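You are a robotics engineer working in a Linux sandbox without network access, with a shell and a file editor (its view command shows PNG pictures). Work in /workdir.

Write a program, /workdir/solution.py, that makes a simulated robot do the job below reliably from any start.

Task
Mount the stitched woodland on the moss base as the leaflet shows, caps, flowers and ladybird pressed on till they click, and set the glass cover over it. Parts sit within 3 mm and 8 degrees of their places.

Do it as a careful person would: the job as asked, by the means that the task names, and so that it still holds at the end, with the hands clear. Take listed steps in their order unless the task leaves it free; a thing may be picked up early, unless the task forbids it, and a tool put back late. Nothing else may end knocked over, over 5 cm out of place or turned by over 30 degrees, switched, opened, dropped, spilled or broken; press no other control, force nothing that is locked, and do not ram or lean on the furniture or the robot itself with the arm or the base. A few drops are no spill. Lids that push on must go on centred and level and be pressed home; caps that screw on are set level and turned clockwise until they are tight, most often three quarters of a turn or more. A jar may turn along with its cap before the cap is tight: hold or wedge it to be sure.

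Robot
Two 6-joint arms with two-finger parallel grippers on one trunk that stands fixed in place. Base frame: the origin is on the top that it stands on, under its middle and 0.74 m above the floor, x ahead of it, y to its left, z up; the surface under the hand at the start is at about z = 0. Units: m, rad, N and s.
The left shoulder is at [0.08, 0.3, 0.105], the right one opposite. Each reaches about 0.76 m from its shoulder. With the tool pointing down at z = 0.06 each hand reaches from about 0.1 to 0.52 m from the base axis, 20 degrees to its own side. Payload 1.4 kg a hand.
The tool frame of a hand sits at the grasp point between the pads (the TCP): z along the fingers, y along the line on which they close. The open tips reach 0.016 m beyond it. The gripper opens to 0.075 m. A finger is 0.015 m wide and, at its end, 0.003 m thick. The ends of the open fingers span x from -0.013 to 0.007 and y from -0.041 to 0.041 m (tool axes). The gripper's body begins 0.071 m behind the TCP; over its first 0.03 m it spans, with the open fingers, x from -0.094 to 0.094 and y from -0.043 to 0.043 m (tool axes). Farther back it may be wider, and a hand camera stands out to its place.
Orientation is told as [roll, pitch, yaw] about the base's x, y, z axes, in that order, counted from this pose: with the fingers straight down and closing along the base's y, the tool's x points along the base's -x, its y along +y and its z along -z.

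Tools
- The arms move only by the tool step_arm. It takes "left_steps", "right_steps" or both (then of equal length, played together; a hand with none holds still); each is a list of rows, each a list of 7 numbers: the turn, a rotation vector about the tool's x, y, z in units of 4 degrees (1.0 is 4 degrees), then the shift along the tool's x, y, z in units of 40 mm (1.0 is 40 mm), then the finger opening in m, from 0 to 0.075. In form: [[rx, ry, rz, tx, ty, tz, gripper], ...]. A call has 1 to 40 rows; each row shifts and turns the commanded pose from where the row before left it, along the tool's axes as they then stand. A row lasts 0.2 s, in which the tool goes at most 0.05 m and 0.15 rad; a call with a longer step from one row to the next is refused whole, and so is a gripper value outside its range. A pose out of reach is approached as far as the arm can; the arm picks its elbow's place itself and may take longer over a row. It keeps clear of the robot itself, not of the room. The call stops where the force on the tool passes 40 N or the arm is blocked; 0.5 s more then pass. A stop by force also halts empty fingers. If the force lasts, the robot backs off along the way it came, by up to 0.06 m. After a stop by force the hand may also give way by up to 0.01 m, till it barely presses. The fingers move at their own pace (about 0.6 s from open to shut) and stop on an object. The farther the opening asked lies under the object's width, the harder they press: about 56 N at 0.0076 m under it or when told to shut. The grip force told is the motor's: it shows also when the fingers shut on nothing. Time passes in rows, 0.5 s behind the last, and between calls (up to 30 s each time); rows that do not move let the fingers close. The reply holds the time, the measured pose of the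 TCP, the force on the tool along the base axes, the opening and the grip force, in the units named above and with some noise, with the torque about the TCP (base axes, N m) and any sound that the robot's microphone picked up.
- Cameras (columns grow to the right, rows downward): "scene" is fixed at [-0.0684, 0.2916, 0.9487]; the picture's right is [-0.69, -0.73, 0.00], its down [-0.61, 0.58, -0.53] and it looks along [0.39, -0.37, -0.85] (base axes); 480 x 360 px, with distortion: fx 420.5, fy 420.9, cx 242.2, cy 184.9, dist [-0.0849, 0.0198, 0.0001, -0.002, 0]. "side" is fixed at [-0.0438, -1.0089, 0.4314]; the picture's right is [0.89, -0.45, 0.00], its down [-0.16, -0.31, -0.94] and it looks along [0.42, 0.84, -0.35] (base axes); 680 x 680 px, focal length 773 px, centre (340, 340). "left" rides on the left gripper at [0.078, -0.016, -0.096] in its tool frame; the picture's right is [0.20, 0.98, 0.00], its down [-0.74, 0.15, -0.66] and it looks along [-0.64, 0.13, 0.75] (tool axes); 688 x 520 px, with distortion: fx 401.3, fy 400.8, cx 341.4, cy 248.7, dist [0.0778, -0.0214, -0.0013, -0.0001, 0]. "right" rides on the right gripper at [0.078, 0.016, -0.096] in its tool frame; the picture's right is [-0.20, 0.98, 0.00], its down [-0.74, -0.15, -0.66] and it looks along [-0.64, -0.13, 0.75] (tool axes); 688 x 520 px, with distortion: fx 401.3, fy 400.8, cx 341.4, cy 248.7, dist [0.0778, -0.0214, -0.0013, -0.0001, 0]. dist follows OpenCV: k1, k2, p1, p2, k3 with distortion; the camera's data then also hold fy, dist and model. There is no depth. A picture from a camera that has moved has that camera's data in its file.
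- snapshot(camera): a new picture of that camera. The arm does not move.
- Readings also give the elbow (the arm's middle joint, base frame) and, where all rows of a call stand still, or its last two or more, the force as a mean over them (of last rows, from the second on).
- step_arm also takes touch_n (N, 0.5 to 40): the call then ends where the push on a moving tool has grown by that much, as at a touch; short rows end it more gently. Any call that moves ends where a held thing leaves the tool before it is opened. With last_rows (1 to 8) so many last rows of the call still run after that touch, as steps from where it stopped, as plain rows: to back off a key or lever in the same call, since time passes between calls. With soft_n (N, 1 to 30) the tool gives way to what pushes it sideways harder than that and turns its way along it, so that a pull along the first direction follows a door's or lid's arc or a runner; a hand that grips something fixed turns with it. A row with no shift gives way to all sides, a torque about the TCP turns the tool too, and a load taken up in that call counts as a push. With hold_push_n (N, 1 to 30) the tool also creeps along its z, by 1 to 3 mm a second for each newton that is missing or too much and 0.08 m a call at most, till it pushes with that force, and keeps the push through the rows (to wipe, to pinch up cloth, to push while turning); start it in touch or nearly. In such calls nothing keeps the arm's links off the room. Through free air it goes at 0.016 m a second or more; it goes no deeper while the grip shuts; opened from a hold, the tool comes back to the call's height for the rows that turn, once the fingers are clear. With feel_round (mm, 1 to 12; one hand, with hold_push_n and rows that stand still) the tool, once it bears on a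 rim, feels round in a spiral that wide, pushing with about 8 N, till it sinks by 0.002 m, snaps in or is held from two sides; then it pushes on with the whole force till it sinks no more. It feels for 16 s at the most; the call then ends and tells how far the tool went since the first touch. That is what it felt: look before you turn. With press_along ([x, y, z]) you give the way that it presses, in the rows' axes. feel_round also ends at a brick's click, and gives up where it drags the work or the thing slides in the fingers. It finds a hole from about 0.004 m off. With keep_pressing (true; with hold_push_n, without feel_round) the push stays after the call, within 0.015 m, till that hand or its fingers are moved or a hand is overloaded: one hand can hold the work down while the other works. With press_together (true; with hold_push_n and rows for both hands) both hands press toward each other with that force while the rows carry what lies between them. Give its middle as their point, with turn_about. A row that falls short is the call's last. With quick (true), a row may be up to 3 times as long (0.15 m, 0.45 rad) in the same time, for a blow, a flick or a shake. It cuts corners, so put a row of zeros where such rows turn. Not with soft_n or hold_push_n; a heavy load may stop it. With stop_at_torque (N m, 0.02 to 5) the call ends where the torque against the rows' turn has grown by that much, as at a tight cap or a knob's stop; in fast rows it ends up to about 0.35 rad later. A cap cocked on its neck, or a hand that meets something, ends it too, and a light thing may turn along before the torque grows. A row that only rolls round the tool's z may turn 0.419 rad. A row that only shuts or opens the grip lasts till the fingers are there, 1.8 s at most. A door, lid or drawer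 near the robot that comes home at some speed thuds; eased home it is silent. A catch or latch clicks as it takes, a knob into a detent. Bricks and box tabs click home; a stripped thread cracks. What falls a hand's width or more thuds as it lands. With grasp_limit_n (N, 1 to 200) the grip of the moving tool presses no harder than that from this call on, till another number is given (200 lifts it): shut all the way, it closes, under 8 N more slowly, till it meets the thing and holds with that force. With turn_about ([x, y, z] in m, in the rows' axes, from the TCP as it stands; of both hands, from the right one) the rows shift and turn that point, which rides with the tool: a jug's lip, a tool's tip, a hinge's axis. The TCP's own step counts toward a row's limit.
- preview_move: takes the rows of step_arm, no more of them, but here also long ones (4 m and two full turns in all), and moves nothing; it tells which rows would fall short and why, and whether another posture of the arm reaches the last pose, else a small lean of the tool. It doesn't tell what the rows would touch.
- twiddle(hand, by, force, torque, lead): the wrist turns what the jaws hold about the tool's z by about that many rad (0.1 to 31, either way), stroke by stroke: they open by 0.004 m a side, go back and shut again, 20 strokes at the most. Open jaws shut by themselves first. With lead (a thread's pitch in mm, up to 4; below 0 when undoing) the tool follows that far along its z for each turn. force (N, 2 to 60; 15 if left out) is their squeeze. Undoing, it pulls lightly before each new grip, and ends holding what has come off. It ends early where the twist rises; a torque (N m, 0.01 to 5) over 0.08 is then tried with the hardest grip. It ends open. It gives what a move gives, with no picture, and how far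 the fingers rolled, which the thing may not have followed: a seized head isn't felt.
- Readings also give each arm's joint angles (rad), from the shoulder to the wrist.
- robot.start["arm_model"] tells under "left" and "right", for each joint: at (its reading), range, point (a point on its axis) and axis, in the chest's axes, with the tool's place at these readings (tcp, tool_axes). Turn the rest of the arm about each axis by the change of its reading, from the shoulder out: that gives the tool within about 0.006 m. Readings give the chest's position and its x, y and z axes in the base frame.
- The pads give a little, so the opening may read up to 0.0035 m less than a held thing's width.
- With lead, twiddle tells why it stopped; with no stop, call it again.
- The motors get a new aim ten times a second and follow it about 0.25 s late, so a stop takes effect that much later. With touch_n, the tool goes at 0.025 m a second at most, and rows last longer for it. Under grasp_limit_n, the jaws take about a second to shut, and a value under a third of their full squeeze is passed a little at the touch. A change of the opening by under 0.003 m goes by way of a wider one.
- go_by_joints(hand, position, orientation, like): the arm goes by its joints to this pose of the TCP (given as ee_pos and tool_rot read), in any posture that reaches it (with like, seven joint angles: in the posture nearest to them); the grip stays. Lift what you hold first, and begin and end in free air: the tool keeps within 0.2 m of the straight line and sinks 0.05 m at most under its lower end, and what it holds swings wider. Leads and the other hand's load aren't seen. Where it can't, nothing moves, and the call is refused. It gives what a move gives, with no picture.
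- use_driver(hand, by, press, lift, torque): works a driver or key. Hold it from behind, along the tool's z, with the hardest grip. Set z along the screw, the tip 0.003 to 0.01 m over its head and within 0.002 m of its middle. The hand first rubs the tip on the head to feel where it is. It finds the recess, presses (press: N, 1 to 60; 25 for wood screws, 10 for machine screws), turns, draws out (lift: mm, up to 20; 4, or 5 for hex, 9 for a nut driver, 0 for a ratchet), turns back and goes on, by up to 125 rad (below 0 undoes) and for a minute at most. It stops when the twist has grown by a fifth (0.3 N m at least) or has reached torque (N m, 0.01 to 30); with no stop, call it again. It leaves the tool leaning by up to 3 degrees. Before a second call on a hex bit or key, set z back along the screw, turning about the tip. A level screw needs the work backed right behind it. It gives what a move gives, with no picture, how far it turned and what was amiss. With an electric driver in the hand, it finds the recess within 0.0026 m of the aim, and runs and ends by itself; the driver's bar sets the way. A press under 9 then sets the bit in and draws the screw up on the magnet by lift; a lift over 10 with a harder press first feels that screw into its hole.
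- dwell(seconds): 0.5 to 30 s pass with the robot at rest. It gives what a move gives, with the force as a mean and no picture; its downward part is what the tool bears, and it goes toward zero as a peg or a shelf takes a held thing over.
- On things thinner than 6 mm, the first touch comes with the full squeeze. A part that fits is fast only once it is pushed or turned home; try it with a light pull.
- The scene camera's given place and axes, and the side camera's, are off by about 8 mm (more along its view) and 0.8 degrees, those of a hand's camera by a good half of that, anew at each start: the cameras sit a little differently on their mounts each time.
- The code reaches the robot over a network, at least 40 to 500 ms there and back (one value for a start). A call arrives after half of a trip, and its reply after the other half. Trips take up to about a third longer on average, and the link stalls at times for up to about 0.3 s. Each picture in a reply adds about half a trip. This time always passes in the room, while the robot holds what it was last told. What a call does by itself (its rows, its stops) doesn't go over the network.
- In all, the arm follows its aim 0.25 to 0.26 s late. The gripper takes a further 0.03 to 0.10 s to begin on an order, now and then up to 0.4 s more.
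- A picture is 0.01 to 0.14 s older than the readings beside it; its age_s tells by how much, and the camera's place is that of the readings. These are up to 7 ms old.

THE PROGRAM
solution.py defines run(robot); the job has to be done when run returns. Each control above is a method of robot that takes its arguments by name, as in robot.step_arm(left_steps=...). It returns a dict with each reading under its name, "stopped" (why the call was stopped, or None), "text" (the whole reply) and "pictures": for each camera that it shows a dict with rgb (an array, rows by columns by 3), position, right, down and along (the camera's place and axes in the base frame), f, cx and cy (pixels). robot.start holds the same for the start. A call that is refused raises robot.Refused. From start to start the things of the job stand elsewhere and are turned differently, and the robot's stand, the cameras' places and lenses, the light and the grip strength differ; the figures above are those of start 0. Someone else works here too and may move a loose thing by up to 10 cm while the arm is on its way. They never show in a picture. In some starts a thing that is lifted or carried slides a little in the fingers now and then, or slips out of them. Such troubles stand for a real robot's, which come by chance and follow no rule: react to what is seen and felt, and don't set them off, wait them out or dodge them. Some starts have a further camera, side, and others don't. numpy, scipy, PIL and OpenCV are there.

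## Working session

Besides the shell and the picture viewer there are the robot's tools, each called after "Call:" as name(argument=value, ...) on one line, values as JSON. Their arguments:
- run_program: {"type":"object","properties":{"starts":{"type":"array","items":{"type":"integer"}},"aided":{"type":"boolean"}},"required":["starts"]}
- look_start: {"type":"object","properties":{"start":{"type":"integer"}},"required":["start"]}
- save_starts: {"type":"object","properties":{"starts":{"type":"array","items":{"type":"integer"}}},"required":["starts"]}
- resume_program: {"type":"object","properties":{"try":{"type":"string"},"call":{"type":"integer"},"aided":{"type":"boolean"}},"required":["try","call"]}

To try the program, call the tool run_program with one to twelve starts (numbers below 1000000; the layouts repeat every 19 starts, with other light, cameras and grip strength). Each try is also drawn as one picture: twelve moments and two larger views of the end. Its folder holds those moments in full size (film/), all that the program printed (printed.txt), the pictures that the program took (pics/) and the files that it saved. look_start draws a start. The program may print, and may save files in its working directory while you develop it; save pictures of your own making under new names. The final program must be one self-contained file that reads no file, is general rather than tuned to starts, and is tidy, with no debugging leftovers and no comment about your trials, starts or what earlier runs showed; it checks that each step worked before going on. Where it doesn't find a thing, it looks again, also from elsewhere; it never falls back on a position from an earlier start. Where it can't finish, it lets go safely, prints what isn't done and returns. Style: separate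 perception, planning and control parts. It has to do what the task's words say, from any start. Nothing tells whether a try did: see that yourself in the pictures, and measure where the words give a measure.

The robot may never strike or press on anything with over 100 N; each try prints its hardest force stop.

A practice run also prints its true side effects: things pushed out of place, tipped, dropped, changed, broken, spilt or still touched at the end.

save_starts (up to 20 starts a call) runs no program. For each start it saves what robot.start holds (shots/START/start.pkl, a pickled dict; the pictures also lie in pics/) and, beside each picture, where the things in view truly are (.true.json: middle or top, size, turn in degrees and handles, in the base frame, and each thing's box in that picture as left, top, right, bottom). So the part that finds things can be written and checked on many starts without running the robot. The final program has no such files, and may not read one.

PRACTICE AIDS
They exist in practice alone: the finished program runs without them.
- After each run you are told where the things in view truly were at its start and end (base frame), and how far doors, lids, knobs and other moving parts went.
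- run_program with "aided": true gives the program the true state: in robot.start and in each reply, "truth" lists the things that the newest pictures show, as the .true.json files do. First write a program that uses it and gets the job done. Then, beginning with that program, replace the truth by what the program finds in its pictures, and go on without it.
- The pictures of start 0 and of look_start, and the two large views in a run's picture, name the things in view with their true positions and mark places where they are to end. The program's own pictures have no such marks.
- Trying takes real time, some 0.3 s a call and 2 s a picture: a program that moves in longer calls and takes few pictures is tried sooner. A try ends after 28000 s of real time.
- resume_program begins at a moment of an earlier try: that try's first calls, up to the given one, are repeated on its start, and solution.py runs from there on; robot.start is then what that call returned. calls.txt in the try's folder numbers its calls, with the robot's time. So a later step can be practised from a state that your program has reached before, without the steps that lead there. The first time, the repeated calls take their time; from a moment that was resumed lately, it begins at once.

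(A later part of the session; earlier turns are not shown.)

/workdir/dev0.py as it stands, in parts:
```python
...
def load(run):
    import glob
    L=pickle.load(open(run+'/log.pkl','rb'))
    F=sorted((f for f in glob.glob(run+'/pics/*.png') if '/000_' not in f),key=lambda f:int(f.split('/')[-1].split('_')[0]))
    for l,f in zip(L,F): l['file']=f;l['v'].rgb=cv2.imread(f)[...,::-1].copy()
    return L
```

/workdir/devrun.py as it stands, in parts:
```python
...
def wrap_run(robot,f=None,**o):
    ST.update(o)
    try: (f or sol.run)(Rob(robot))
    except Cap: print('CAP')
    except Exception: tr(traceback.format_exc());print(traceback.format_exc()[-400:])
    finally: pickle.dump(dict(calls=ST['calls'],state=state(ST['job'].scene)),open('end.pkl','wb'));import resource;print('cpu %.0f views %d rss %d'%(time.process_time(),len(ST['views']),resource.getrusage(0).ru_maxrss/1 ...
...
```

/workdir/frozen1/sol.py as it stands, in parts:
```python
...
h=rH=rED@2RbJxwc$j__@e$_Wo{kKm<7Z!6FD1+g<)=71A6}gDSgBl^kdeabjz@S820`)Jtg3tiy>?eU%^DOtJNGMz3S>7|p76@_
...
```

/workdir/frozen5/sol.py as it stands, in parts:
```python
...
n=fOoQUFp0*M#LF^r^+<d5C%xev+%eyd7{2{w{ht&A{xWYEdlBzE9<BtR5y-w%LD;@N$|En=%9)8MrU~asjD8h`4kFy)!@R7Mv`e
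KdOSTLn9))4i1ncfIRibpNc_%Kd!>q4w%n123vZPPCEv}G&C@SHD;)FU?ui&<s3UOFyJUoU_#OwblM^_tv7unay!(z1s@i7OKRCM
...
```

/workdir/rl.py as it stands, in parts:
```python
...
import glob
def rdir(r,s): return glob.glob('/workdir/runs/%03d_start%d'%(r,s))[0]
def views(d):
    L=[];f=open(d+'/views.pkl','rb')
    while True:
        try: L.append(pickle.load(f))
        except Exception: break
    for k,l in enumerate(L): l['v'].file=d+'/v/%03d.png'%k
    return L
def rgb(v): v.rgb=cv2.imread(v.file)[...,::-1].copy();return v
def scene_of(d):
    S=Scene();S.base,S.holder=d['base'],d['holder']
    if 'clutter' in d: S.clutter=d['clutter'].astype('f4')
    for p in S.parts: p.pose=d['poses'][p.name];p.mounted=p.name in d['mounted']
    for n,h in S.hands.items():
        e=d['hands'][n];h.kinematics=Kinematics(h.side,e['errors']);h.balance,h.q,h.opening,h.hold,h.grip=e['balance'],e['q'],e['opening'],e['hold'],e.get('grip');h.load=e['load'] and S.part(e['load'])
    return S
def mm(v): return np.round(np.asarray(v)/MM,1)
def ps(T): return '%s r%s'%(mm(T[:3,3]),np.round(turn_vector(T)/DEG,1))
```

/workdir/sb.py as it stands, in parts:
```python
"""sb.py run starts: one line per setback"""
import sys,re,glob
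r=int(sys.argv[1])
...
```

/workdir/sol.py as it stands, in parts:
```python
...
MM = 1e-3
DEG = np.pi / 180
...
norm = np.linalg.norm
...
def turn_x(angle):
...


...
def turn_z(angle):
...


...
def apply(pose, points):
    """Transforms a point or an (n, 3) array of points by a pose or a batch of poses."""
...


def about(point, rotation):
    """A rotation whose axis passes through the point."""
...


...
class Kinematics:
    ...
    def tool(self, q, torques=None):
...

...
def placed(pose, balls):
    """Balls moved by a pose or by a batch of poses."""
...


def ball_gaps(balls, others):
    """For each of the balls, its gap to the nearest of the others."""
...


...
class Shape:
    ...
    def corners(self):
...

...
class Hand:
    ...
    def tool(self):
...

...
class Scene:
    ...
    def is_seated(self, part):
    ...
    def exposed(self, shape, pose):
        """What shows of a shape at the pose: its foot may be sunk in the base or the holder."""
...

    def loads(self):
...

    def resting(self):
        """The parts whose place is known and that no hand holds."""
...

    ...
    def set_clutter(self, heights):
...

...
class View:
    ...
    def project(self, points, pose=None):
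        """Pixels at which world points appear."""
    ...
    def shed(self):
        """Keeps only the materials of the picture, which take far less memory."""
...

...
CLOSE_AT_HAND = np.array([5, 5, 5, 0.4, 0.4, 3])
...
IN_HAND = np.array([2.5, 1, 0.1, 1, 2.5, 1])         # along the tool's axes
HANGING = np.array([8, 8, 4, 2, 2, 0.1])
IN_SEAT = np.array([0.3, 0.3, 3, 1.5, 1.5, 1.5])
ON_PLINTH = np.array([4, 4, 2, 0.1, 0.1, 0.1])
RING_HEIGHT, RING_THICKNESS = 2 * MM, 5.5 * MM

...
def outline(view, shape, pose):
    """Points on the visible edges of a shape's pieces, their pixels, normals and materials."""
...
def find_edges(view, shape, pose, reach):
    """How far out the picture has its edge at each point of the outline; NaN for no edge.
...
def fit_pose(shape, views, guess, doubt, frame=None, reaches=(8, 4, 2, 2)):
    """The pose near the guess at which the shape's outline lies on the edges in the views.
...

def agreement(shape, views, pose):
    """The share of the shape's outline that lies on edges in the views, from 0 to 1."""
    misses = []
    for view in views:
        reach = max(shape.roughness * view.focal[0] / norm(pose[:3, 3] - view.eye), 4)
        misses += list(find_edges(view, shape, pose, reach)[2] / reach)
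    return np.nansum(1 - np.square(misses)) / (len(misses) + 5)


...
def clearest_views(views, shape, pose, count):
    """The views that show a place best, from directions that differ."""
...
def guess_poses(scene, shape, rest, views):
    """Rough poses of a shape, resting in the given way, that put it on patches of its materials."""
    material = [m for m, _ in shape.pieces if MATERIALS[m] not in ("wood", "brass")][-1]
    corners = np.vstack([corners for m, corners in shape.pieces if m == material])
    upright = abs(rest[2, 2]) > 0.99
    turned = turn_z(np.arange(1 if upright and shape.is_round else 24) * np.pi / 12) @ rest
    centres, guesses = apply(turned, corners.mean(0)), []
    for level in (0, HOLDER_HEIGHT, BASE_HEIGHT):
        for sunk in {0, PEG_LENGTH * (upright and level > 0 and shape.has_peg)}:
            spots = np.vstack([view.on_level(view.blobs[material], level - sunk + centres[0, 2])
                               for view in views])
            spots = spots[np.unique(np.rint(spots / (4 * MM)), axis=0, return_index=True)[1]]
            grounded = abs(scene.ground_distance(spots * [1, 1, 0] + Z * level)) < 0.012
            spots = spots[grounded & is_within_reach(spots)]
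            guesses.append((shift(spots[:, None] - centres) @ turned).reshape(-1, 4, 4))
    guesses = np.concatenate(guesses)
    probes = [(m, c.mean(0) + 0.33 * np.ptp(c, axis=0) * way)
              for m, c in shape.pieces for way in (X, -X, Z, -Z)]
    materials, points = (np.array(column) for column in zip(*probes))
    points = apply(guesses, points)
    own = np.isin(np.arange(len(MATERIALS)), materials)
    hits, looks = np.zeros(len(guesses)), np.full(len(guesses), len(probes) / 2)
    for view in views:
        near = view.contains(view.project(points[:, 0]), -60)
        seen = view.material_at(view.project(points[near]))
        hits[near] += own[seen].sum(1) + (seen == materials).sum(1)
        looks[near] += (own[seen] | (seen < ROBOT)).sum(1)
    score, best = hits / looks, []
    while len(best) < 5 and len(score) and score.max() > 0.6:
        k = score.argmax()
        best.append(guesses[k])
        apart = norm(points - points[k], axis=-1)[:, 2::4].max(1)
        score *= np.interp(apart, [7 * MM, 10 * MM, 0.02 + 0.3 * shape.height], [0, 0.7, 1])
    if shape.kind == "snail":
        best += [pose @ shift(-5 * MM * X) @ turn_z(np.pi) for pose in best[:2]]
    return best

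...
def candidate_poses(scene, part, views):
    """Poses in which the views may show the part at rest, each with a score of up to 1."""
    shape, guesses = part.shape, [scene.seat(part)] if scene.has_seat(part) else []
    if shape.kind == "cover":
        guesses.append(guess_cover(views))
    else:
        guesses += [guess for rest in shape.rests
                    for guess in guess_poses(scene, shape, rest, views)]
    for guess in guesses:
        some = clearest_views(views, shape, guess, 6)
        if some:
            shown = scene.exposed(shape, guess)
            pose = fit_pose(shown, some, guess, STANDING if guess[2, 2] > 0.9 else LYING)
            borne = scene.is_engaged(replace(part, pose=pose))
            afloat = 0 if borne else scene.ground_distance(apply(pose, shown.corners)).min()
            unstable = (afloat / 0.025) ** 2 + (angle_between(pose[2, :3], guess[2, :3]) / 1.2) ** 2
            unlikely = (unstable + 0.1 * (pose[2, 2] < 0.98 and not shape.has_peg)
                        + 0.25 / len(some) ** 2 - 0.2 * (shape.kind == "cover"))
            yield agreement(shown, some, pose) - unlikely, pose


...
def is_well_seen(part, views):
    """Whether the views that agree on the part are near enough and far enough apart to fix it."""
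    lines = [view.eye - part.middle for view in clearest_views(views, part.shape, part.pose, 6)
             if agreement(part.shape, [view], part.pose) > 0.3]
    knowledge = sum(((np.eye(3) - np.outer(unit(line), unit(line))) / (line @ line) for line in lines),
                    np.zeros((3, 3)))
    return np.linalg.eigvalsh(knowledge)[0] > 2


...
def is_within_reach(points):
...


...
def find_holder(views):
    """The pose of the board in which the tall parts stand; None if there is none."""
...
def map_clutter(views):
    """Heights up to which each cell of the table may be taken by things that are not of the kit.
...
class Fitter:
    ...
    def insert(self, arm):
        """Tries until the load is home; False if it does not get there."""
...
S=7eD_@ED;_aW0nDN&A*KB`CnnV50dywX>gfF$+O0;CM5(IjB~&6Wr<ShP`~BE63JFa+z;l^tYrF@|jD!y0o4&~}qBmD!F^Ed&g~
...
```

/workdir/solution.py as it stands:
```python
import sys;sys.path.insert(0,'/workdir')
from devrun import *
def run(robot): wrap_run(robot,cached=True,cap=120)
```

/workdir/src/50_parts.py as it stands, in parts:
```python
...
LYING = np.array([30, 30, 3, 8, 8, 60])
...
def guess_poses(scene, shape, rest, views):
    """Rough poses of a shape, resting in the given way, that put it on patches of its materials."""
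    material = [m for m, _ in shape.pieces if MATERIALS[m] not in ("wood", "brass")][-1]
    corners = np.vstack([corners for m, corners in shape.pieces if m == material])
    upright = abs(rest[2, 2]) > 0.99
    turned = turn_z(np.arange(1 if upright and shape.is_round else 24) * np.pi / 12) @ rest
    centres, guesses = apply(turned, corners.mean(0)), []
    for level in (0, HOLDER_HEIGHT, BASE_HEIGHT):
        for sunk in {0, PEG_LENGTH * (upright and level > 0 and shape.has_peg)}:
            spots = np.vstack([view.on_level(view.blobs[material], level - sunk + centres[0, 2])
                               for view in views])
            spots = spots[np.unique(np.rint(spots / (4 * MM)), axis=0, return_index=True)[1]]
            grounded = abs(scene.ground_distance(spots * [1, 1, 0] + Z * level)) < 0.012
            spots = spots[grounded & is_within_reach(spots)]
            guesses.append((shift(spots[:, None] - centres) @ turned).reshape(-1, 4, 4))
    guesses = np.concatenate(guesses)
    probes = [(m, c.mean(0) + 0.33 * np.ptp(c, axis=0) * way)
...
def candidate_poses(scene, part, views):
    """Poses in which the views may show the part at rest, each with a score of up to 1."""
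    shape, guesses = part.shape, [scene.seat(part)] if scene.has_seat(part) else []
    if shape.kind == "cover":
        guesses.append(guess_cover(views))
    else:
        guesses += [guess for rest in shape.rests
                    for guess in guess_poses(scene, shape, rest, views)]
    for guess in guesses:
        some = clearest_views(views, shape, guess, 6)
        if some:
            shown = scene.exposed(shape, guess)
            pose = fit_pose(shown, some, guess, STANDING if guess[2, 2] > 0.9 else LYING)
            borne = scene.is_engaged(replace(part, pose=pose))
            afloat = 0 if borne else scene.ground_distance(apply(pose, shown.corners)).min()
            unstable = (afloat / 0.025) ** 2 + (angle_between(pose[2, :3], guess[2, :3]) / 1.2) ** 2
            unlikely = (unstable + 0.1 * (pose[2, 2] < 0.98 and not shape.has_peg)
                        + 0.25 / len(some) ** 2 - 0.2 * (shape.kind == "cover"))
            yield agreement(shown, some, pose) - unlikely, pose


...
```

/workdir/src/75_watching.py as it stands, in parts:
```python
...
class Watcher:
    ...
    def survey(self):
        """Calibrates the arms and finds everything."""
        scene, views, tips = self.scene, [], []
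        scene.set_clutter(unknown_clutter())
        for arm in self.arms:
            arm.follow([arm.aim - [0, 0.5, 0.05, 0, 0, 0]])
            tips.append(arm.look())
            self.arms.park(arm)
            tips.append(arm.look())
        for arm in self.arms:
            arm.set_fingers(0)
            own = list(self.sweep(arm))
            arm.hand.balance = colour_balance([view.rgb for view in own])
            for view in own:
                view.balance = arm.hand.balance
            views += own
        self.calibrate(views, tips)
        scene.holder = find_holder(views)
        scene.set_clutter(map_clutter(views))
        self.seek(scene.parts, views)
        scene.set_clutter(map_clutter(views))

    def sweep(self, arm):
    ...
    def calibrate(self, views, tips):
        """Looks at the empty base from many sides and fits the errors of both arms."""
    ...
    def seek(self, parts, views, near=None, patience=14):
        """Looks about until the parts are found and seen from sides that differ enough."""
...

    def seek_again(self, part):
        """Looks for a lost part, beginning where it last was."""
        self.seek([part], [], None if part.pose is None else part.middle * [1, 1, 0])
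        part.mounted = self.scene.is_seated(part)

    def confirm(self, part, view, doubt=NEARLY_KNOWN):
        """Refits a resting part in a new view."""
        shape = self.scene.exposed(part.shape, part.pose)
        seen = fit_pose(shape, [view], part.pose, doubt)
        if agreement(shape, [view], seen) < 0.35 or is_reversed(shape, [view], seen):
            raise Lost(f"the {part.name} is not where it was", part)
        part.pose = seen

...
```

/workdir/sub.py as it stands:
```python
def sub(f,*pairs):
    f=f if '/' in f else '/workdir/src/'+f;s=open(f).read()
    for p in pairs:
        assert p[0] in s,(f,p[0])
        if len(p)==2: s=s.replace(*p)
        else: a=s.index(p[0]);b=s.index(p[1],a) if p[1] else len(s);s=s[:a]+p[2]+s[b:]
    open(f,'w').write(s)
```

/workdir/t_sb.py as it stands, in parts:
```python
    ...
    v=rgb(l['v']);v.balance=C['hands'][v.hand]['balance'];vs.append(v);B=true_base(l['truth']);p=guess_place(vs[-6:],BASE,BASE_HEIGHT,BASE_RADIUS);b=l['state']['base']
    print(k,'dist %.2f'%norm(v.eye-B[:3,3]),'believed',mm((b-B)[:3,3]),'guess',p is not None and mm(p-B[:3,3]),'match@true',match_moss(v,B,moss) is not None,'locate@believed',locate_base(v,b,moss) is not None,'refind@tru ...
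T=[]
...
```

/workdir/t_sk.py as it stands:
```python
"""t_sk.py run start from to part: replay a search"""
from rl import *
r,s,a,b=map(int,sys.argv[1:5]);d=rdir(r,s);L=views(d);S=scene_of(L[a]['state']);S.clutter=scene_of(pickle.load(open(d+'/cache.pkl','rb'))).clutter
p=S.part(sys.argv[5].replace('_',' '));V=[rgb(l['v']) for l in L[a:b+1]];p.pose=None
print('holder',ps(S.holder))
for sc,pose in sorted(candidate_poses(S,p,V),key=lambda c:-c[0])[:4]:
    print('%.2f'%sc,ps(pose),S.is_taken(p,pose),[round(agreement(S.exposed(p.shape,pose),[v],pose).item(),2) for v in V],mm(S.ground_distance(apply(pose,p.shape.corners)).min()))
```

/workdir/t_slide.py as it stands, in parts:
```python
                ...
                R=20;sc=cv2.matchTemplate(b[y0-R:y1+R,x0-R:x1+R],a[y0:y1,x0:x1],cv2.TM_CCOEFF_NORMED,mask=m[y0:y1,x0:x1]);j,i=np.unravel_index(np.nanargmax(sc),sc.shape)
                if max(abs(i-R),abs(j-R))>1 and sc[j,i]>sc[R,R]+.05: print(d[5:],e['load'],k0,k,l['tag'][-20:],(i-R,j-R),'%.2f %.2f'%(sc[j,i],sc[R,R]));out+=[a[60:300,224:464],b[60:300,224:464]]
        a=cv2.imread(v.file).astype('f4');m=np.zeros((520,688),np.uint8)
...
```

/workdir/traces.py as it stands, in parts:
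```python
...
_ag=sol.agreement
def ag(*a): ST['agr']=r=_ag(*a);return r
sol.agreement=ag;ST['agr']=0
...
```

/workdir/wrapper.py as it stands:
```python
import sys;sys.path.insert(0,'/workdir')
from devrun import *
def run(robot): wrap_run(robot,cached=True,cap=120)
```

```bash
cd /workdir && cat rl.py; cat > tmp/e.py <<'E'
import sys;sys.path.insert(0,'/workdir')
from sub import sub
sub('50_parts.py',
('''HANGING =''','''PLAY = np.array([2, 2, 2, 0.01, 0.01, 0.01])
HANGING ='''),
('''def agreement(shape, views, pose):''','''    return np.nansum''','''def agreement(shape, views, pose, lenient=False):
    """The share of the shape's outline that lies on edges in the views, from 0 to 1.

    If lenient, each view may show the shape some millimetres aside.
    """
    misses = []
    for view in views:
        seen = fit_pose(shape, [view], pose, PLAY, reaches=(7, 3, 2)) if lenient else pose
        reach = max(shape.roughness * view.focal[0] / norm(seen[:3, 3] - view.eye), 4)
        misses += list(find_edges(view, shape, seen, reach)[2] / reach)
'''),
('yield agreement(shown, some, pose) - unlikely','yield agreement(shown, some, pose, LEN) - unlikely'),
('if agreement(part.shape, [view], part.pose) > 0.3]','if agreement(part.shape, [view], part.pose, LEN) > 0.3]'),
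('''    centres, guesses = apply(turned, corners.mean(0)), []
''','''    centres, guesses = apply(turned, corners.mean(0)), []
    known = np.vstack([np.zeros(4)] + [placed(part.pose, part.shape.balls)
                                       for part in scene.resting() if part.seat is not None])
'''),
('''            spots = spots[grounded & is_within_reach(spots)]
''','''            vacant = ball_gaps(np.pad(spots, ((0, 0), (0, 1))), known) > 0
            spots = spots[grounded & vacant & is_within_reach(spots)]
'''),
('while len(best) < 5 and','while len(best) < SLOTS and'),
('RING_HEIGHT, RING_THICKNESS =','LEN,SLOTS=True,8\nRING_HEIGHT, RING_THICKNESS ='))
E
python3 tmp/e.py && python3 build.py && cat > t_sv.py <<'E'
"""t_sv.py run starts: true vs false candidate scores in survey"""
from rl import *
import sol
for s in sys.argv[2:]:
    d=rdir(int(sys.argv[1]),int(s));L=views(d);S=scene_of(pickle.load(open(d+'/cache.pkl','rb')))
    V=[]
    for l in L:
        if not l['tag'].startswith('/survey'): break
        v=rgb(l['v']);h=S.hands[v.hand];v.balance=h.balance;v.pose=h.kinematics.tool(v.q)@h.kinematics.mount;V.append(v.shed())
    T={p:p.pose for p in S.parts}
    for p in S.parts: p.pose=None
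    for sol.LEN in (False,True):
        t=time.process_time();out=[];tr=[];fa=[]
        for p in S.parts:
            C=list(candidate_poses(S,p,V));same=[q for q in S.parts if q.name.split()[-1]=='acorn'==p.shape.kind or q is p]
            ok=[min(norm(apply(c-T[q],p.shape.middle)) for q in same)<.006 and c[2,2]>.9 for _,c in C]
            a=max([x for (x,_),o in zip(C,ok) if o]+[0]);b=max([x for (x,_),o in zip(C,ok) if not o]+[0]);tr.append(a);fa.append(b)
            if a-b<.12 or a<.6: out.append('%s %.2f/%.2f'%(p.name,a,b))
        print(s,sol.LEN,'cpu %.0f true %.2f false %.2f'%(time.process_time()-t,np.median(tr),np.median(fa)),out)
E
(timeout 550 python3 t_sv.py 19 19 21 26 > tmp/a.txt 2>&1 &) ; timeout 550 python3 t_sv.py 19 30 31 35; python3 t_sk.py 19 31 138 151 tall_stalk; cat tmp/a.txt
```

```text
"""loading traced runs"""
from dev0 import *
import glob
def rdir(r,s): return glob.glob('/workdir/runs/%03d_start%d'%(r,s))[0]
def views(d):
    L=[];f=open(d+'/views.pkl','rb')
    while True:
        try: L.append(pickle.load(f))
        except Exception: break
    for k,l in enumerate(L): l['v'].file=d+'/v/%03d.png'%k
    return L
def rgb(v): v.rgb=cv2.imread(v.file)[...,::-1].copy();return v
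def scene_of(d):
    S=Scene();S.base,S.holder=d['base'],d['holder']
    if 'clutter' in d: S.clutter=d['clutter'].astype('f4')
    for p in S.parts: p.pose=d['poses'][p.name];p.mounted=p.name in d['mounted']
    for n,h in S.hands.items():
        e=d['hands'][n];h.kinematics=Kinematics(h.side,e['errors']);h.balance,h.q,h.opening,h.hold,h.grip=e['balance'],e['q'],e['opening'],e['hold'],e.get('grip');h.load=e['load'] and S.part(e['load'])
    return S
def mm(v): return np.round(np.asarray(v)/MM,1)
def ps(T): return '%s r%s'%(mm(T[:3,3]),np.round(turn_vector(T)/DEG,1))
30 False cpu 10 true 0.63 false 0.35 ['snail 0.41/0.00', 'short stalk 0.44/0.42', 'medium stalk 0.30/0.46', 'tall stalk 0.60/0.35', 'tall fern 0.00/0.34', 'short fern 0.00/0.69', 'short stem 0.56/0.49', 'tall stem 0.58/0.35']
30 True cpu 16 true 0.80 false 0.47 ['snail 0.51/0.00', 'short stalk 0.53/0.47', 'tall fern 0.00/0.56', 'short fern 0.00/0.81', 'short stem 0.64/0.57', 'red cap 0.80/0.77', 'ladybird 0.91/0.79']
31 False cpu 11 true 0.76 false 0.56 ['inner acorn 0.76/0.64', 'outer acorn 0.76/0.64', 'snail 0.60/0.21', 'short stalk 0.64/0.56', 'tall fern 0.00/0.77', 'short fern 0.00/0.69']
31 True cpu 16 true 0.83 false 0.62 ['short stalk 0.67/0.62', 'medium stalk 0.74/0.63', 'tall fern 0.00/0.82', 'short fern 0.00/0.77']
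35 False cpu 7 true 0.85 false 0.60 ['inner acorn 0.85/0.77', 'outer acorn 0.85/0.77', 'snail 0.00/0.66', 'medium stalk 0.66/0.60', 'tall fern 0.00/0.62', 'short fern 0.00/0.84', 'short stem 0.62/0.60']
35 True cpu 14 true 0.89 false 0.63 ['inner acorn 0.89/0.79', 'outer acorn 0.89/0.79', 'snail 0.00/0.69', 'medium stalk 0.69/0.63', 'tall fern 0.00/0.62', 'short fern 0.00/0.84', 'short stem 0.65/0.65']
holder [327.8 556.    0. ] r[0.  0.  0.6]
0.44 [374.8 253.5  20.8] r[-0.1  0.2 -0.6] True [0.0, 0.0, 0.5, 0.0, 0.0, 0.06, 0.0, 0.0, 0.0, 0.0, 0.0, 0.47, 0.0, 0.0] -13.2
0.24 [408.1 583.    5.3] r[ 0.1  0.  -1.3] False [0.09, 0.32, 0.0, 0.41, 0.22, 0.31, 0.26, 0.29, 0.39, 0.0, 0.09, 0.0, 0.0, 0.0] -12.7
0.19 [422.5 584.2  24.8] r[ 70.6 -65.1 -71.8] False [0.18, 0.13, 0.0, 0.13, 0.11, 0.14, 0.24, 0.12, 0.17, 0.0, 0.04, 0.0, 0.0, 0.0] -1.1
0.18 [374.6 267.7  37.8] r[85.6  1.4  2. ] True [0.0, 0.0, 0.45, 0.0, 0.0, 0.0, 0.0, 0.0, 0.0, 0.0, 0.0, 0.04, 0.0, 0.0] -3.6
19 False cpu 11 true 0.85 false 0.50 ['medium stalk 0.66/0.60', 'tall fern 0.00/0.75', 'short fern 0.00/0.82', 'short stem 0.76/0.64']
19 True cpu 17 true 0.89 false 0.54 ['medium stalk 0.73/0.64', 'tall fern 0.00/0.80', 'short fern 0.00/0.85', 'short stem 0.75/0.65']
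21 False cpu 8 true 0.86 false 0.45 ['snail 0.52/0.12', 'short stalk 0.65/0.56', 'tall fern 0.00/0.80', 'short fern 0.00/0.66']
21 True cpu 10 true 0.92 false 0.49 ['snail 0.56/0.12', 'tall fern 0.00/0.81', 'short fern 0.00/0.69']
26 False cpu 8 true 0.86 false 0.60 ['snail 0.00/0.71', 'short stalk 0.56/0.57', 'tall stalk 0.58/0.38', 'tall fern 0.00/0.81', 'short fern 0.00/0.68']
26 True cpu 12 true 0.89 false 0.61 ['snail 0.00/0.71', 'short stalk 0.57/0.59', 'tall stalk 0.58/0.40', 'tall fern 0.00/0.82', 'short fern 0.00/0.69', 'short stem 0.72/0.61']
```

```bash
cd /workdir && cat > t_sk2.py <<'E'
"""t_sk2.py run start from to part rank: crops of a candidate"""
from rl import *
r,s,a,b=map(int,sys.argv[1:5]);d=rdir(r,s);L=views(d);S=scene_of(L[a]['state']);S.clutter=scene_of(pickle.load(open(d+'/cache.pkl','rb'))).clutter
p=S.part(sys.argv[5].replace('_',' '));V=[rgb(l['v']) for l in L[a:b+1]];p.pose=None
sc,pose=sorted(candidate_poses(S,p,V),key=lambda c:-c[0])[int(sys.argv[6])];sh=S.exposed(p.shape,pose);print(sc,ps(pose),len(sh.pieces))
pal=np.random.default_rng(1).integers(0,255,(30,3)).astype('u1');T=[]
for v in clearest_views(V,p.shape,pose,6):
    seen=fit_pose(sh,[v],pose,PLAY,reaches=(7,3,2));print(v.k,v.hand,'dist %.2f'%norm(v.eye-pose[:3,3]),'%.2f %.2f'%(agreement(sh,[v],pose),agreement(sh,[v],seen)),mm((seen-pose)[:3,3]))
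    c=v.project(apply(pose,sh.middle));col=[]
    for im in(v.rgb,pal[v.labels].repeat(2,0).repeat(2,1)):
        t=cv2.resize(cv2.getRectSubPix(np.ascontiguousarray(im),(130,130),tuple(c)),None,fx=2,fy=2)
        for P,k in((pose,(255,0,0)),(seen,(0,255,0))):
            for x in outline(v,sh,P)[1][::2]: cv2.circle(t,tuple(((x-c+65)*2).astype(int).tolist()),0,k,-1)
        col.append(t)
    T.append(np.vstack(col))
cv2.imwrite('v/a.png',np.hstack(T)[...,::-1])
E
python3 t_sk2.py 19 31 138 151 tall_stalk 1
```

```text
0.24362072205725022 [408.1 583.    5.3] r[ 0.1  0.  -1.3] 3
138 left dist 0.26 0.09 0.18 [-0.9  2.8  1.5]
142 left dist 0.27 0.22 0.21 [0.5 0.  0.2]
139 left dist 0.30 0.32 0.32 [-0.8  0.5 -0.2]
145 left dist 0.29 0.29 0.32 [ 0.1 -1.  -0.2]
144 left dist 0.38 0.26 0.25 [0.5 0.4 0.5]
148 right dist 0.59 0.09 0.11 [-0.5  0.4  0.2]
```

View /workdir/v/a.png

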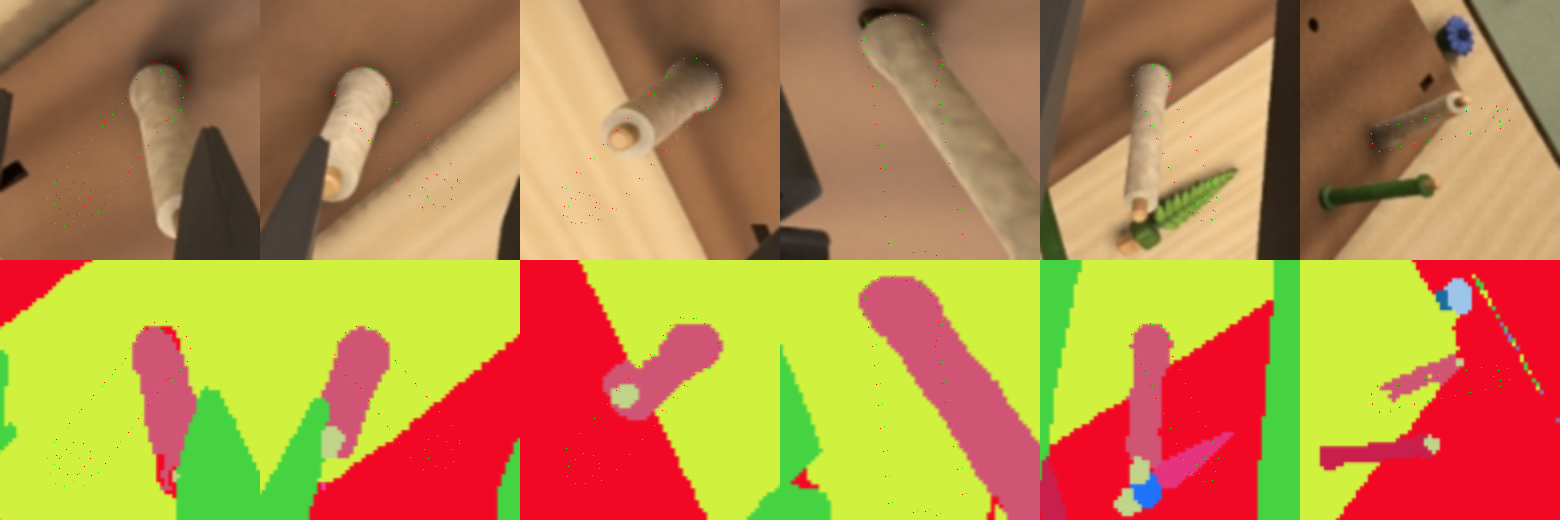

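```bash
cd /workdir && cat > tmp/e.py <<'E'
import sys;sys.path.insert(0,'/workdir')
from sub import sub
sub('50_parts.py',
('LEN,SLOTS=True,8\n',''),(', LEN)',', lenient=True)'),('< SLOTS','< 8'),
('''    upright = abs(rest[2, 2]) > 0.99
    turned = turn_z(np.arange(1 if upright and shape.is_round else 24) * np.pi / 12) @ rest
''','''    headings = 1 if abs(rest[2, 2]) > 0.99 and shape.is_round else 24
    turned = turn_z(np.arange(headings) * np.pi / 12) @ rest
'''),
('PEG_LENGTH * (upright and level > 0','PEG_LENGTH * (rest[2, 2] > 0.9 and level > 0'),
('''        guesses += [guess for rest in shape.rests
''','''        leaning = [turn_x(18 * DEG)] * (shape.kind in ("stalk", "stem", "fern"))
        guesses += [guess for rest in [*shape.rests, *leaning]
'''),
('STANDING if guess[2, 2] > 0.9 else LYING','STANDING if guess[2, 2] > 0.99 else LYING'),
('''            unlikely = (unstable + 0.1 * (pose[2, 2] < 0.98 and not shape.has_peg)
                        + 0.25 / len(some) ** 2 - 0.2 * (shape.kind == "cover"))
''','''            unusual = 0.9 < guess[2, 2] < 0.99 if shape.has_peg else pose[2, 2] < 0.98
            unlikely = (unstable + 0.1 * unusual + 0.25 / len(some) ** 2
                        - 0.2 * (shape.kind == "cover"))
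'''))
E
python3 tmp/e.py && python3 build.py && python3 t_sk.py 19 31 138 141 tall_stalk; python3 t_sk.py 19 31 138 151 tall_stalk; N=14 python3 sb.py 19 35; grep -n "confirm" runs/019_start35/trace.txt | grep stalk | cut -c1-140; timeout 300 python3 t_route.py 35 31 30; python3 t_push.py 35:red_cap
```

```text
holder [327.8 556.    0. ] r[0.  0.  0.6]
0.66 [411.7 588.    7.5] r[ 22.3  -7.8 -49.5] False [0.55, 0.66, 0.0, 0.81] -11.6
0.45 [411.6 587.9   8. ] r[ 22.1  -8.2 -47.6] False [0.56, 0.64, 0.0, 0.81] -11.2
0.27 [407.5 584.1   8.2] r[ 0.1 -0.  -1.9] False [0.17, 0.24, 0.0, 0.46] -9.8
0.21 [379.1 199.4  47.4] r[   5.7 -130.5 -119.4] True [0.0, 0.0, 0.42, 0.0] -0.2
holder [327.8 556.    0. ] r[0.  0.  0.6]
0.61 [410.7 586.7  11.4] r[ 22.3  -8.3 -46. ] False [0.63, 0.45, 0.0, 0.59, 0.81, 0.17, 0.71, 0.25, 0.56, 0.0, 0.29, 0.0, 0.0, 0.0] -7.7
0.44 [374.8 253.5  20.8] r[-0.1  0.2 -0.6] True [0.0, 0.0, 0.5, 0.0, 0.0, 0.06, 0.0, 0.0, 0.0, 0.0, 0.0, 0.47, 0.0, 0.0] -13.2
0.35 [409.  586.6  12.2] r[ 20.1  -8.6 -17.1] False [0.57, 0.23, 0.0, 0.49, 0.45, 0.08, 0.6, 0.51, 0.42, 0.0, 0.12, 0.0, 0.0, 0.0] -6.9
0.27 [413.2 584.7   8.5] r[ 17.1 -16.5 -65.4] False [0.23, 0.25, 0.0, 0.44, 0.4, 0.41, 0.36, 0.07, 0.33, 0.0, 0.26, 0.0, 0.0, 0.0] -10.7
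35 | 307#97 tall stalk[hand_over] ~ has slipped in right. | 315#98 tall stalk[set_down] ~ LOST. | 418#124 tall stalk[mount] ~ did not go home. | 426#125 tall stalk[set_down] ~ LOST. | 609#178 short stem[pick] ~ LOST. | 683#200 tall stem[let_go] stop 1 (right): force on tool pass | 821#235 red cap[pick] right fell short of its aim. | 827#236 red cap[pick] right fell short of its aim. | 832#237 red cap[pick] right fell short of its aim. | 836#238 red cap[pick] right fell short of its aim. | 841#239 red cap[pick] right fell short of its aim. | 847#240 red cap[pick] right fell short of its aim. | 854#241 red cap[pick] right fell short of its aim. | 859#242 red cap[pick] right fell short of its aim.
274: 211  445.8    46   confirm short stalk 0.76 [ 1.8 -0.   0. ] r[0.1 0.1 0.7]
318: 234  495.7    51   confirm medium stalk 0.87 [-1.2 -0.5 -0.4] r[-0.  -0.4  0.7]
362: 258  538.3    54   confirm tall stalk 0.92 [ 1.6 -1.1 -0.1] r[ 0.1 -0.1 -0.3]
501: 315  663.8    62     confirm tall stalk 0.11 [ 0.  0. -0.] r[0. 0. 0.]
525: 328  705.0    66   confirm tall stalk 0.48 [-5.2 -3.7 -0.5] r[-0.   0.  -1.7]
679: 426  870.9    75      confirm tall stalk 0.29 [ 0. -0.  0.] r[0. 0. 0.]
703: 438  904.6    80   confirm tall stalk 0.62 [-3.8  2.2 -0.2] r[0.1 0.1 0.2]
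35: inner acorn l hand 8/1/-125 8.3; outer acorn l  19/22/-30 4.1; snail l hand 14/2/80 8.7; 
  tall fern INF [inf inf 0.8 0.7] [0.36 0.32 0.  ] alone inf; short fern l hand 20/18/80 8.5; blue flower l set 28/13/0 5.3; 
  red cap INF [inf inf 0.8 0.6] [ 0.15 -0.32  0.01] alone 4.7; cpu 16
31: inner acorn l  19/22/-50 8.2; outer acorn l hand 19/22/-125 14.4; snail l  13/27/-20 6.0; tall fern l hand 20/15/-100 12.6; short fern l hand 20/15/-100 15.8; blue flower l  28/13/-30 5.6; cpu 19
30: tall fern l hand 14/0/-140 16.9; short fern l hand 20/15/-100 12.6; cpu 12
35:red_cap left open 0 from [ 0.152 -0.317  0.012] by [ 11. -27.] tilt 46 cpu 19.2 -> inf None
35:red_cap left open 0 from [ 0.162 -0.343  0.012] by [41. -9.] tilt 53 cpu 17.8 -> 1.9 52/9/10
```

```bash
cd /workdir && cat > tmp/e.py <<'E'
import sys;sys.path.insert(0,'/workdir')
from sub import sub
sub('75_watching.py',
('''        self.calibrate(views, tips)
        scene.holder = find_holder(views)
        scene.set_clutter(map_clutter(views))
        self.seek(scene.parts, views)
        scene.set_clutter(map_clutter(views))
''','''        self.calibrate(views, tips)
        scene.set_clutter(map_clutter(views))
        self.seek_loose_things(views)
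        scene.set_clutter(map_clutter(views))
'''),
('''    def seek_again(self''','''    def confirm(''','''    def seek_loose_things(self, views):
        scene = self.scene
        scene.holder = find_holder(views)
        self.seek([part for part in scene.parts if not part.mounted and part not in scene.loads()],
                  views)

    def seek_again(self, part):
        """Looks for a lost part round where it last was; once that has failed, all over the table."""
        if part.pose is not None:
            self.seek([part], [], part.middle * [1, 1, 0])
        else:
            self.seek_loose_things([view.shed() for arm in self.arms if arm.hand.load is None
                                    for view in self.sweep(arm)])
        part.mounted = self.scene.is_seated(part)

'''))
E
python3 tmp/e.py && python3 build.py && cat > t_rev.py <<'E'
from rl import *
for d in sorted(glob.glob('runs/01[6-9]_start*')):
    if not os.path.exists(d+'/views.pkl'): continue
    T=open(d+'/trace.txt').read();L=None
    for m in re.finditer(r'look \w+ #(\d+)\n.*confirm (\w+ (?:stalk|stem))',T):
        L=L or views(d);k=int(m.group(1))
        try: S=scene_of(L[k]['state'])
        except Exception as e: break
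        p=S.part(m.group(2))
        if abs(p.pose[2,2])>.5: continue
        v=rgb(L[k]['v']);sh=p.shape;a=fit_pose(sh,[v],p.pose,CLOSE_AT_HAND);b=fit_pose(sh,[v],about(apply(a,sh.middle+2.5*MM*Z),turn_z(np.pi))@a,CLOSE_AT_HAND)
        print(d[5:],k,p.name,'%.2f %.2f'%(agreement(sh,[v],a),agreement(sh,[v],b)),L[k]['tag'])
E
timeout 500 python3 t_rev.py
```

```text
016_start1 62 short stalk 0.71 0.35 /pick
016_start4 67 short stalk 0.14 0.15 /pick
018_start0 145 tall stem 0.93 0.66 /pick
018_start0 160 tall stem 0.83 0.63 /pick
019_start19 138 short stem 0.10 0.10 /pick
019_start19 151 short stem 0.00 0.01 /pick
019_start19 154 short stem 0.07 0.08 /pick
019_start19 158 short stem 0.87 0.63 /pick
019_start20 55 short stalk 0.63 0.30 /pick
019_start30 79 short stalk 0.34 0.18 /pick
019_start30 91 short stalk 0.11 0.27 /put_away/set_down/lower
019_start30 132 short stalk 0.69 0.38 /pick
019_start30 178 tall stalk 0.51 0.33 /pick
019_start35 98 tall stalk 0.17 0.25 /recover/put_away/lower
019_start35 104 tall stalk 0.51 0.57 /pick
019_start35 125 tall stalk 0.42 0.79 /recover/put_away/set_down/lower
019_start35 130 tall stalk 0.69 0.55 /pick
019_start35 182 short stem 0.90 0.51 /pick
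```

```bash
cd /workdir && cp wrapper.py solution.py && rm -f STOP && df -h /workdir | tail -1
```

```text
/dev/vda        252G   19G   63G  23% /
```

Call:
run_program(starts=[40,45], aided=true)

```text
start 40: the program ran to its end; ended at 198 s after 90 calls; force stops 0; side effects: none; picture: runs/020_start40/film.png
truly, at the start (base frame, m): moss base middle [0.316, -0.03, 0.017], turned -90.0 degrees; stitched snail middle [0.133, 0.406, 0.018], turned -48.0 degrees; stitched acorn middle [0.472, 0.096, 0.021], turned -49.0 degrees; stitched acorn middle [0.526, 0.278, 0.021], turned 65.0 degrees; tall fern middle [0.581, 0.201, 0.005], turned -52.0 degrees; short fern middle [0.456, -0.073, 0.005], turned 51.0 degrees; short toadstool stalk middle [0.585, 0.292, 0.023], turned -87.0 degrees; medium toadstool stalk middle [0.132, 0.06, 0.033], turned 98.0 degrees; tall toadstool stalk middle [0.421, 0.29, 0.05], turned -90.0 degrees; short flower stem middle [0.324, 0.101, 0.027], turned -58.0 degrees; tall flower stem middle [0.421, 0.22, 0.046], turned -90.0 degrees; glass cover middle [0.248, -0.399, 0.091], turned 81.0 degrees; toadstool cap middle [0.448, -0.256, 0.009], turned 90.0 degrees; toadstool cap middle [0.305, -0.241, 0.01], turned 118.0 degrees; toadstool cap middle [0.159, -0.19, 0.014], turned 24.0 degrees; flower head middle [0.178, 0.308, 0.009], turned 29.0 degrees
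truly, at the end (base frame, m): moss base middle [0.316, -0.03, 0.017], turned -90.0 degrees; stitched snail middle [0.133, 0.406, 0.018], turned -48.0 degrees; stitched acorn middle [0.472, 0.096, 0.021], turned -49.0 degrees; stitched acorn middle [0.526, 0.278, 0.021], turned 65.0 degrees; tall fern middle [0.581, 0.201, 0.005], turned -52.0 degrees; short fern middle [0.456, -0.073, 0.005], turned 51.0 degrees; short toadstool stalk middle [0.585, 0.292, 0.023], turned -87.0 degrees; medium toadstool stalk middle [0.132, 0.06, 0.033], turned 98.0 degrees; tall toadstool stalk middle [0.421, 0.29, 0.05], turned -90.0 degrees; short flower stem middle [0.324, 0.101, 0.027], turned -58.0 degrees; tall flower stem middle [0.421, 0.22, 0.046], turned -90.0 degrees; glass cover middle [0.248, -0.399, 0.091], turned 81.0 degrees; toadstool cap middle [0.448, -0.256, 0.009], turned 90.0 degrees; toadstool cap middle [0.305, -0.241, 0.01], turned 118.0 degrees; toadstool cap middle [0.159, -0.19, 0.014], turned 24.0 degrees; flower head middle [0.178, 0.308, 0.009], turned 29.0 degrees
orkdir/sol.py", line 1457, in find_parts
    for score, pose in candidate_poses(scene, part, views)]
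                       ~~~~~~~~~~~~~~~^^^^^^^^^^^^^^^^^^^^
  File "/workdir/sol.py", line 1448, in candidate_poses
    yield agreement(shown, some, pose, lenient=True) - unlikely, pose
          ~~~~~~~~~^^^^^^^^^^^^^^^^^^^^^^^^^^^^^^^^^
TypeError: ag() got an unexpected keyword argument 'lenient'

cpu 18 views 40 rss 253

start 45: the program ran to its end; ended at 197 s after 90 calls; force stops 0; side effects: none; picture: runs/020_start45/film.png
truly, at the start (base frame, m): moss base middle [0.301, -0.058, 0.017], turned -84.0 degrees; stitched snail middle [0.188, 0.332, 0.007], turned 111.0 degrees; stitched acorn middle [0.093, 0.031, 0.021], turned 144.0 degrees; stitched acorn middle [0.145, 0.345, 0.01], turned -126.0 degrees; tall fern middle [0.569, 0.261, 0.005], turned -14.0 degrees; short fern middle [0.191, 0.248, 0.005], turned -36.0 degrees; short toadstool stalk middle [0.234, 0.43, 0.023], turned -50.0 degrees; medium toadstool stalk middle [0.263, 0.093, 0.033], turned -47.0 degrees; tall toadstool stalk middle [0.421, 0.29, 0.05], turned -90.0 degrees; short flower stem middle [0.153, 0.374, 0.027], turned 55.0 degrees; tall flower stem middle [0.421, 0.22, 0.046], turned -90.0 degrees; glass cover middle [0.263, -0.444, 0.091], turned 88.0 degrees; toadstool cap middle [0.159, -0.218, 0.009], turned 176.0 degrees; toadstool cap middle [0.447, -0.254, 0.01], turned -91.0 degrees; toadstool cap middle [0.078, -0.15, 0.014], turned 97.0 degrees; flower head middle [0.14, 0.267, 0.009], turned 106.0 degrees
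truly, at the end (base frame, m): moss base middle [0.301, -0.058, 0.017], turned -84.0 degrees; stitched snail middle [0.188, 0.332, 0.007], turned 111.0 degrees; stitched acorn middle [0.093, 0.031, 0.021], turned 144.0 degrees; stitched acorn middle [0.145, 0.345, 0.01], turned -126.0 degrees; tall fern middle [0.569, 0.261, 0.005], turned -14.0 degrees; short fern middle [0.191, 0.248, 0.005], turned -36.0 degrees; short toadstool stalk middle [0.234, 0.43, 0.023], turned -50.0 degrees; medium toadstool stalk middle [0.263, 0.093, 0.033], turned -47.0 degrees; tall toadstool stalk middle [0.421, 0.29, 0.05], turned -90.0 degrees; short flower stem middle [0.153, 0.374, 0.027], turned 55.0 degrees; tall flower stem middle [0.421, 0.22, 0.046], turned -90.0 degrees; glass cover middle [0.263, -0.444, 0.091], turned 88.0 degrees; toadstool cap middle [0.159, -0.218, 0.009], turned 176.0 degrees; toadstool cap middle [0.447, -0.254, 0.01], turned -91.0 degrees; toadstool cap middle [0.078, -0.15, 0.014], turned 97.0 degrees; flower head middle [0.14, 0.267, 0.009], turned 106.0 degrees
orkdir/sol.py", line 1457, in find_parts
    for score, pose in candidate_poses(scene, part, views)]
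                       ~~~~~~~~~~~~~~~^^^^^^^^^^^^^^^^^^^^
  File "/workdir/sol.py", line 1448, in candidate_poses
    yield agreement(shown, some, pose, lenient=True) - unlikely, pose
          ~~~~~~~~~^^^^^^^^^^^^^^^^^^^^^^^^^^^^^^^^^
TypeError: ag() got an unexpected keyword argument 'lenient'

cpu 18 views 40 rss 254
```

```bash
cd /workdir && sed -i "s/def ag(\*a): ST\['agr'\]=r=_ag(\*a)/def ag(*a,**k): ST['agr']=r=_ag(*a,**k)/" traces.py && grep -n "def ag" traces.py && python3 - <<'E'
import sys;sys.path.insert(0,'/workdir')
from sub import sub
sub('/workdir/devrun.py',("print(traceback.format_exc()[-400:])","print(traceback.format_exc()[-300:]);open('/workdir/STOP','w')"))
E
```

```text
35:def ag(*a,**k): ST['agr']=r=_ag(*a,**k);return r
```

Call:
run_program(starts=[40,45], aided=true)

```text
start 40: the program ran to its end; ended at 1539 s after 732 calls; force stops 2, the hardest at 40 N; side effects: none; picture: runs/021_start40/film.png
truly, at the start (base frame, m): moss base middle [0.316, -0.03, 0.017], turned -90.0 degrees; stitched snail middle [0.133, 0.406, 0.018], turned -48.0 degrees; stitched acorn middle [0.472, 0.096, 0.021], turned -49.0 degrees; stitched acorn middle [0.526, 0.278, 0.021], turned 65.0 degrees; tall fern middle [0.581, 0.201, 0.005], turned -52.0 degrees; short fern middle [0.456, -0.073, 0.005], turned 51.0 degrees; short toadstool stalk middle [0.585, 0.292, 0.023], turned -87.0 degrees; medium toadstool stalk middle [0.132, 0.06, 0.033], turned 98.0 degrees; tall toadstool stalk middle [0.421, 0.29, 0.05], turned -90.0 degrees; short flower stem middle [0.324, 0.101, 0.027], turned -58.0 degrees; tall flower stem middle [0.421, 0.22, 0.046], turned -90.0 degrees; glass cover middle [0.248, -0.399, 0.091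], turned 81.0 degrees; toadstool cap middle [0.448, -0.256, 0.009], turned 90.0 degrees; toadstool cap middle [0.305, -0.241, 0.01], turned 118.0 degrees; toadstool cap middle [0.159, -0.19, 0.014], turned 24.0 degrees; flower head middle [0.178, 0.308, 0.009], turned 29.0 degrees
truly, at the end (base frame, m): moss base middle [0.316, -0.03, 0.017], turned -90.0 degrees; stitched snail middle [0.256, -0.023, 0.041], turned -90.0 degrees; stitched acorn middle [0.262, -0.074, 0.043], turned 132.0 degrees; stitched acorn middle [0.295, -0.009, 0.043], turned -126.0 degrees; tall fern middle [0.368, 0.012, 0.073], turned -91.0 degrees; short fern middle [0.36, -0.078, 0.064], turned 89.0 degrees; short toadstool stalk middle [0.296, -0.05, 0.045], turned -155.0 degrees; medium toadstool stalk middle [0.324, 0.018, 0.055], turned 132.0 degrees; tall toadstool stalk middle [0.348, -0.033, 0.066], turned -135.0 degrees; short flower stem middle [0.274, 0.023, 0.049], turned 99.0 degrees; tall flower stem middle [0.313, -0.092, 0.062], turned -134.0 degrees; glass cover middle [0.315, -0.032, 0.109], turned 162.0 degrees; toadstool cap middle [0.296, -0.05, 0.069], turned 127.0 degrees; toadstool cap middle [0.324, 0.018, 0.09], turned 147.0 degrees; toadstool cap middle [0.348, -0.033, 0.116], turned -174.0 degrees; flower head middle [0.274, 0.023, 0.077], turned 38.0 degrees
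Setback: the left hand did not get hold of the short fern.
Setback: the left hand did not get hold of the short fern.
Setback: the left hand did not get hold of the short fern.
Setback: stopped in row 1 (left hand): the force on the tool passed its limit at 40 N (the readings are from a
The woodland is mounted and covered.
cpu 112 views 196 rss 254

start 45: the program ran to its end; ended at 1750 s after 741 calls; force stops 0; side effects: none; picture: runs/021_start45/film.png
truly, at the start (base frame, m): moss base middle [0.301, -0.058, 0.017], turned -84.0 degrees; stitched snail middle [0.188, 0.332, 0.007], turned 111.0 degrees; stitched acorn middle [0.093, 0.031, 0.021], turned 144.0 degrees; stitched acorn middle [0.145, 0.345, 0.01], turned -126.0 degrees; tall fern middle [0.569, 0.261, 0.005], turned -14.0 degrees; short fern middle [0.191, 0.248, 0.005], turned -36.0 degrees; short toadstool stalk middle [0.234, 0.43, 0.023], turned -50.0 degrees; medium toadstool stalk middle [0.263, 0.093, 0.033], turned -47.0 degrees; tall toadstool stalk middle [0.421, 0.29, 0.05], turned -90.0 degrees; short flower stem middle [0.153, 0.374, 0.027], turned 55.0 degrees; tall flower stem middle [0.421, 0.22, 0.046], turned -90.0 degrees; glass cover middle [0.263, -0.444, 0.091], turned 88.0 degrees; toadstool cap middle [0.159, -0.218, 0.009], turned 176.0 degrees; toadstool cap middle [0.447, -0.254, 0.01], turned -91.0 degrees; toadstool cap middle [0.078, -0.15, 0.014], turned 97.0 degrees; flower head middle [0.14, 0.267, 0.009], turned 106.0 degrees
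truly, at the end (base frame, m): moss base middle [0.301, -0.058, 0.017], turned -84.0 degrees; stitched snail middle [0.241, -0.056, 0.041], turned -84.0 degrees; stitched acorn middle [0.278, -0.039, 0.043], turned -34.0 degrees; stitched acorn middle [0.252, -0.108, 0.043], turned 52.0 degrees; tall fern middle [0.349, -0.011, 0.073], turned 97.0 degrees; short fern middle [0.35, -0.102, 0.064], turned -84.0 degrees; short toadstool stalk middle [0.284, -0.08, 0.045], turned 138.0 degrees; medium toadstool stalk middle [0.304, -0.01, 0.055], turned -70.0 degrees; tall toadstool stalk middle [0.333, -0.058, 0.066], turned -147.0 degrees; short flower stem middle [0.254, -0.009, 0.049], turned 163.0 degrees; tall flower stem middle [0.305, -0.12, 0.062], turned -143.0 degrees; glass cover middle [0.301, -0.06, 0.109], turned -166.0 degrees; toadstool cap middle [0.284, -0.08, 0.069], turned 2.0 degrees; toadstool cap middle [0.304, -0.01, 0.09], turned 171.0 degrees; toadstool cap middle [0.333, -0.058, 0.116], turned -170.0 degrees; flower head middle [0.254, -0.009, 0.077], turned 10.0 degrees
Setback: the short fern does not sit in its place.
The woodland is mounted and covered.
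cpu 153 views 218 rss 293
```

```bash
cd /workdir; cat > t_td.py <<'E'
"""touch-down heights and tries"""
import re,glob,sys
for d in sorted(glob.glob('runs/%03d_start*'%int(sys.argv[1]))):
    try: L=open(d+'/trace.txt').read().splitlines()
    except: continue
    out=[]
    for i,l in enumerate(L):
        m=re.search(r"> mount \('\w+', '(.*)'\)",l)
        if m: out.append(''.join(w[:2] for w in m.group(1).split()))
        if 'correct_by_touch' in l and (m:=re.search(r'off \[.* (\S+) *\]',L[i-1].split(' T ')[0])): out[-1]+='%+.0f'%(float(m.group(1))-12)+'?'*('NOMATCH' in L[i-2])
        if '> try_seat' in l: out[-1]+='|'
    print(d.split('start')[1],' '.join(o for o in out if len(o)>5))
E
python3 t_td.py 21; N=14 python3 sb.py 21
```

```text
40 inac-4| ouac-4| shst-1| mest+0| tast-1| tafe-4| shst-2| tast-2| shfe-7|
45 inac-3| ouac-1| shst+1| mest-3| tast-0| tafe-7| shfe-5| shst-0| tast-1|
40 | 367#110 short fern[close_on] left did not get hold of ~. | 381#112 short fern[close_on] left did not get hold of ~. | 398#114 short fern[close_on] left did not get hold of ~. | 658#178 red cap[set_down] stop 1 (left): force on tool passe
45 | 459#144 short fern[check_seated] ~ does not sit in its place.
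```

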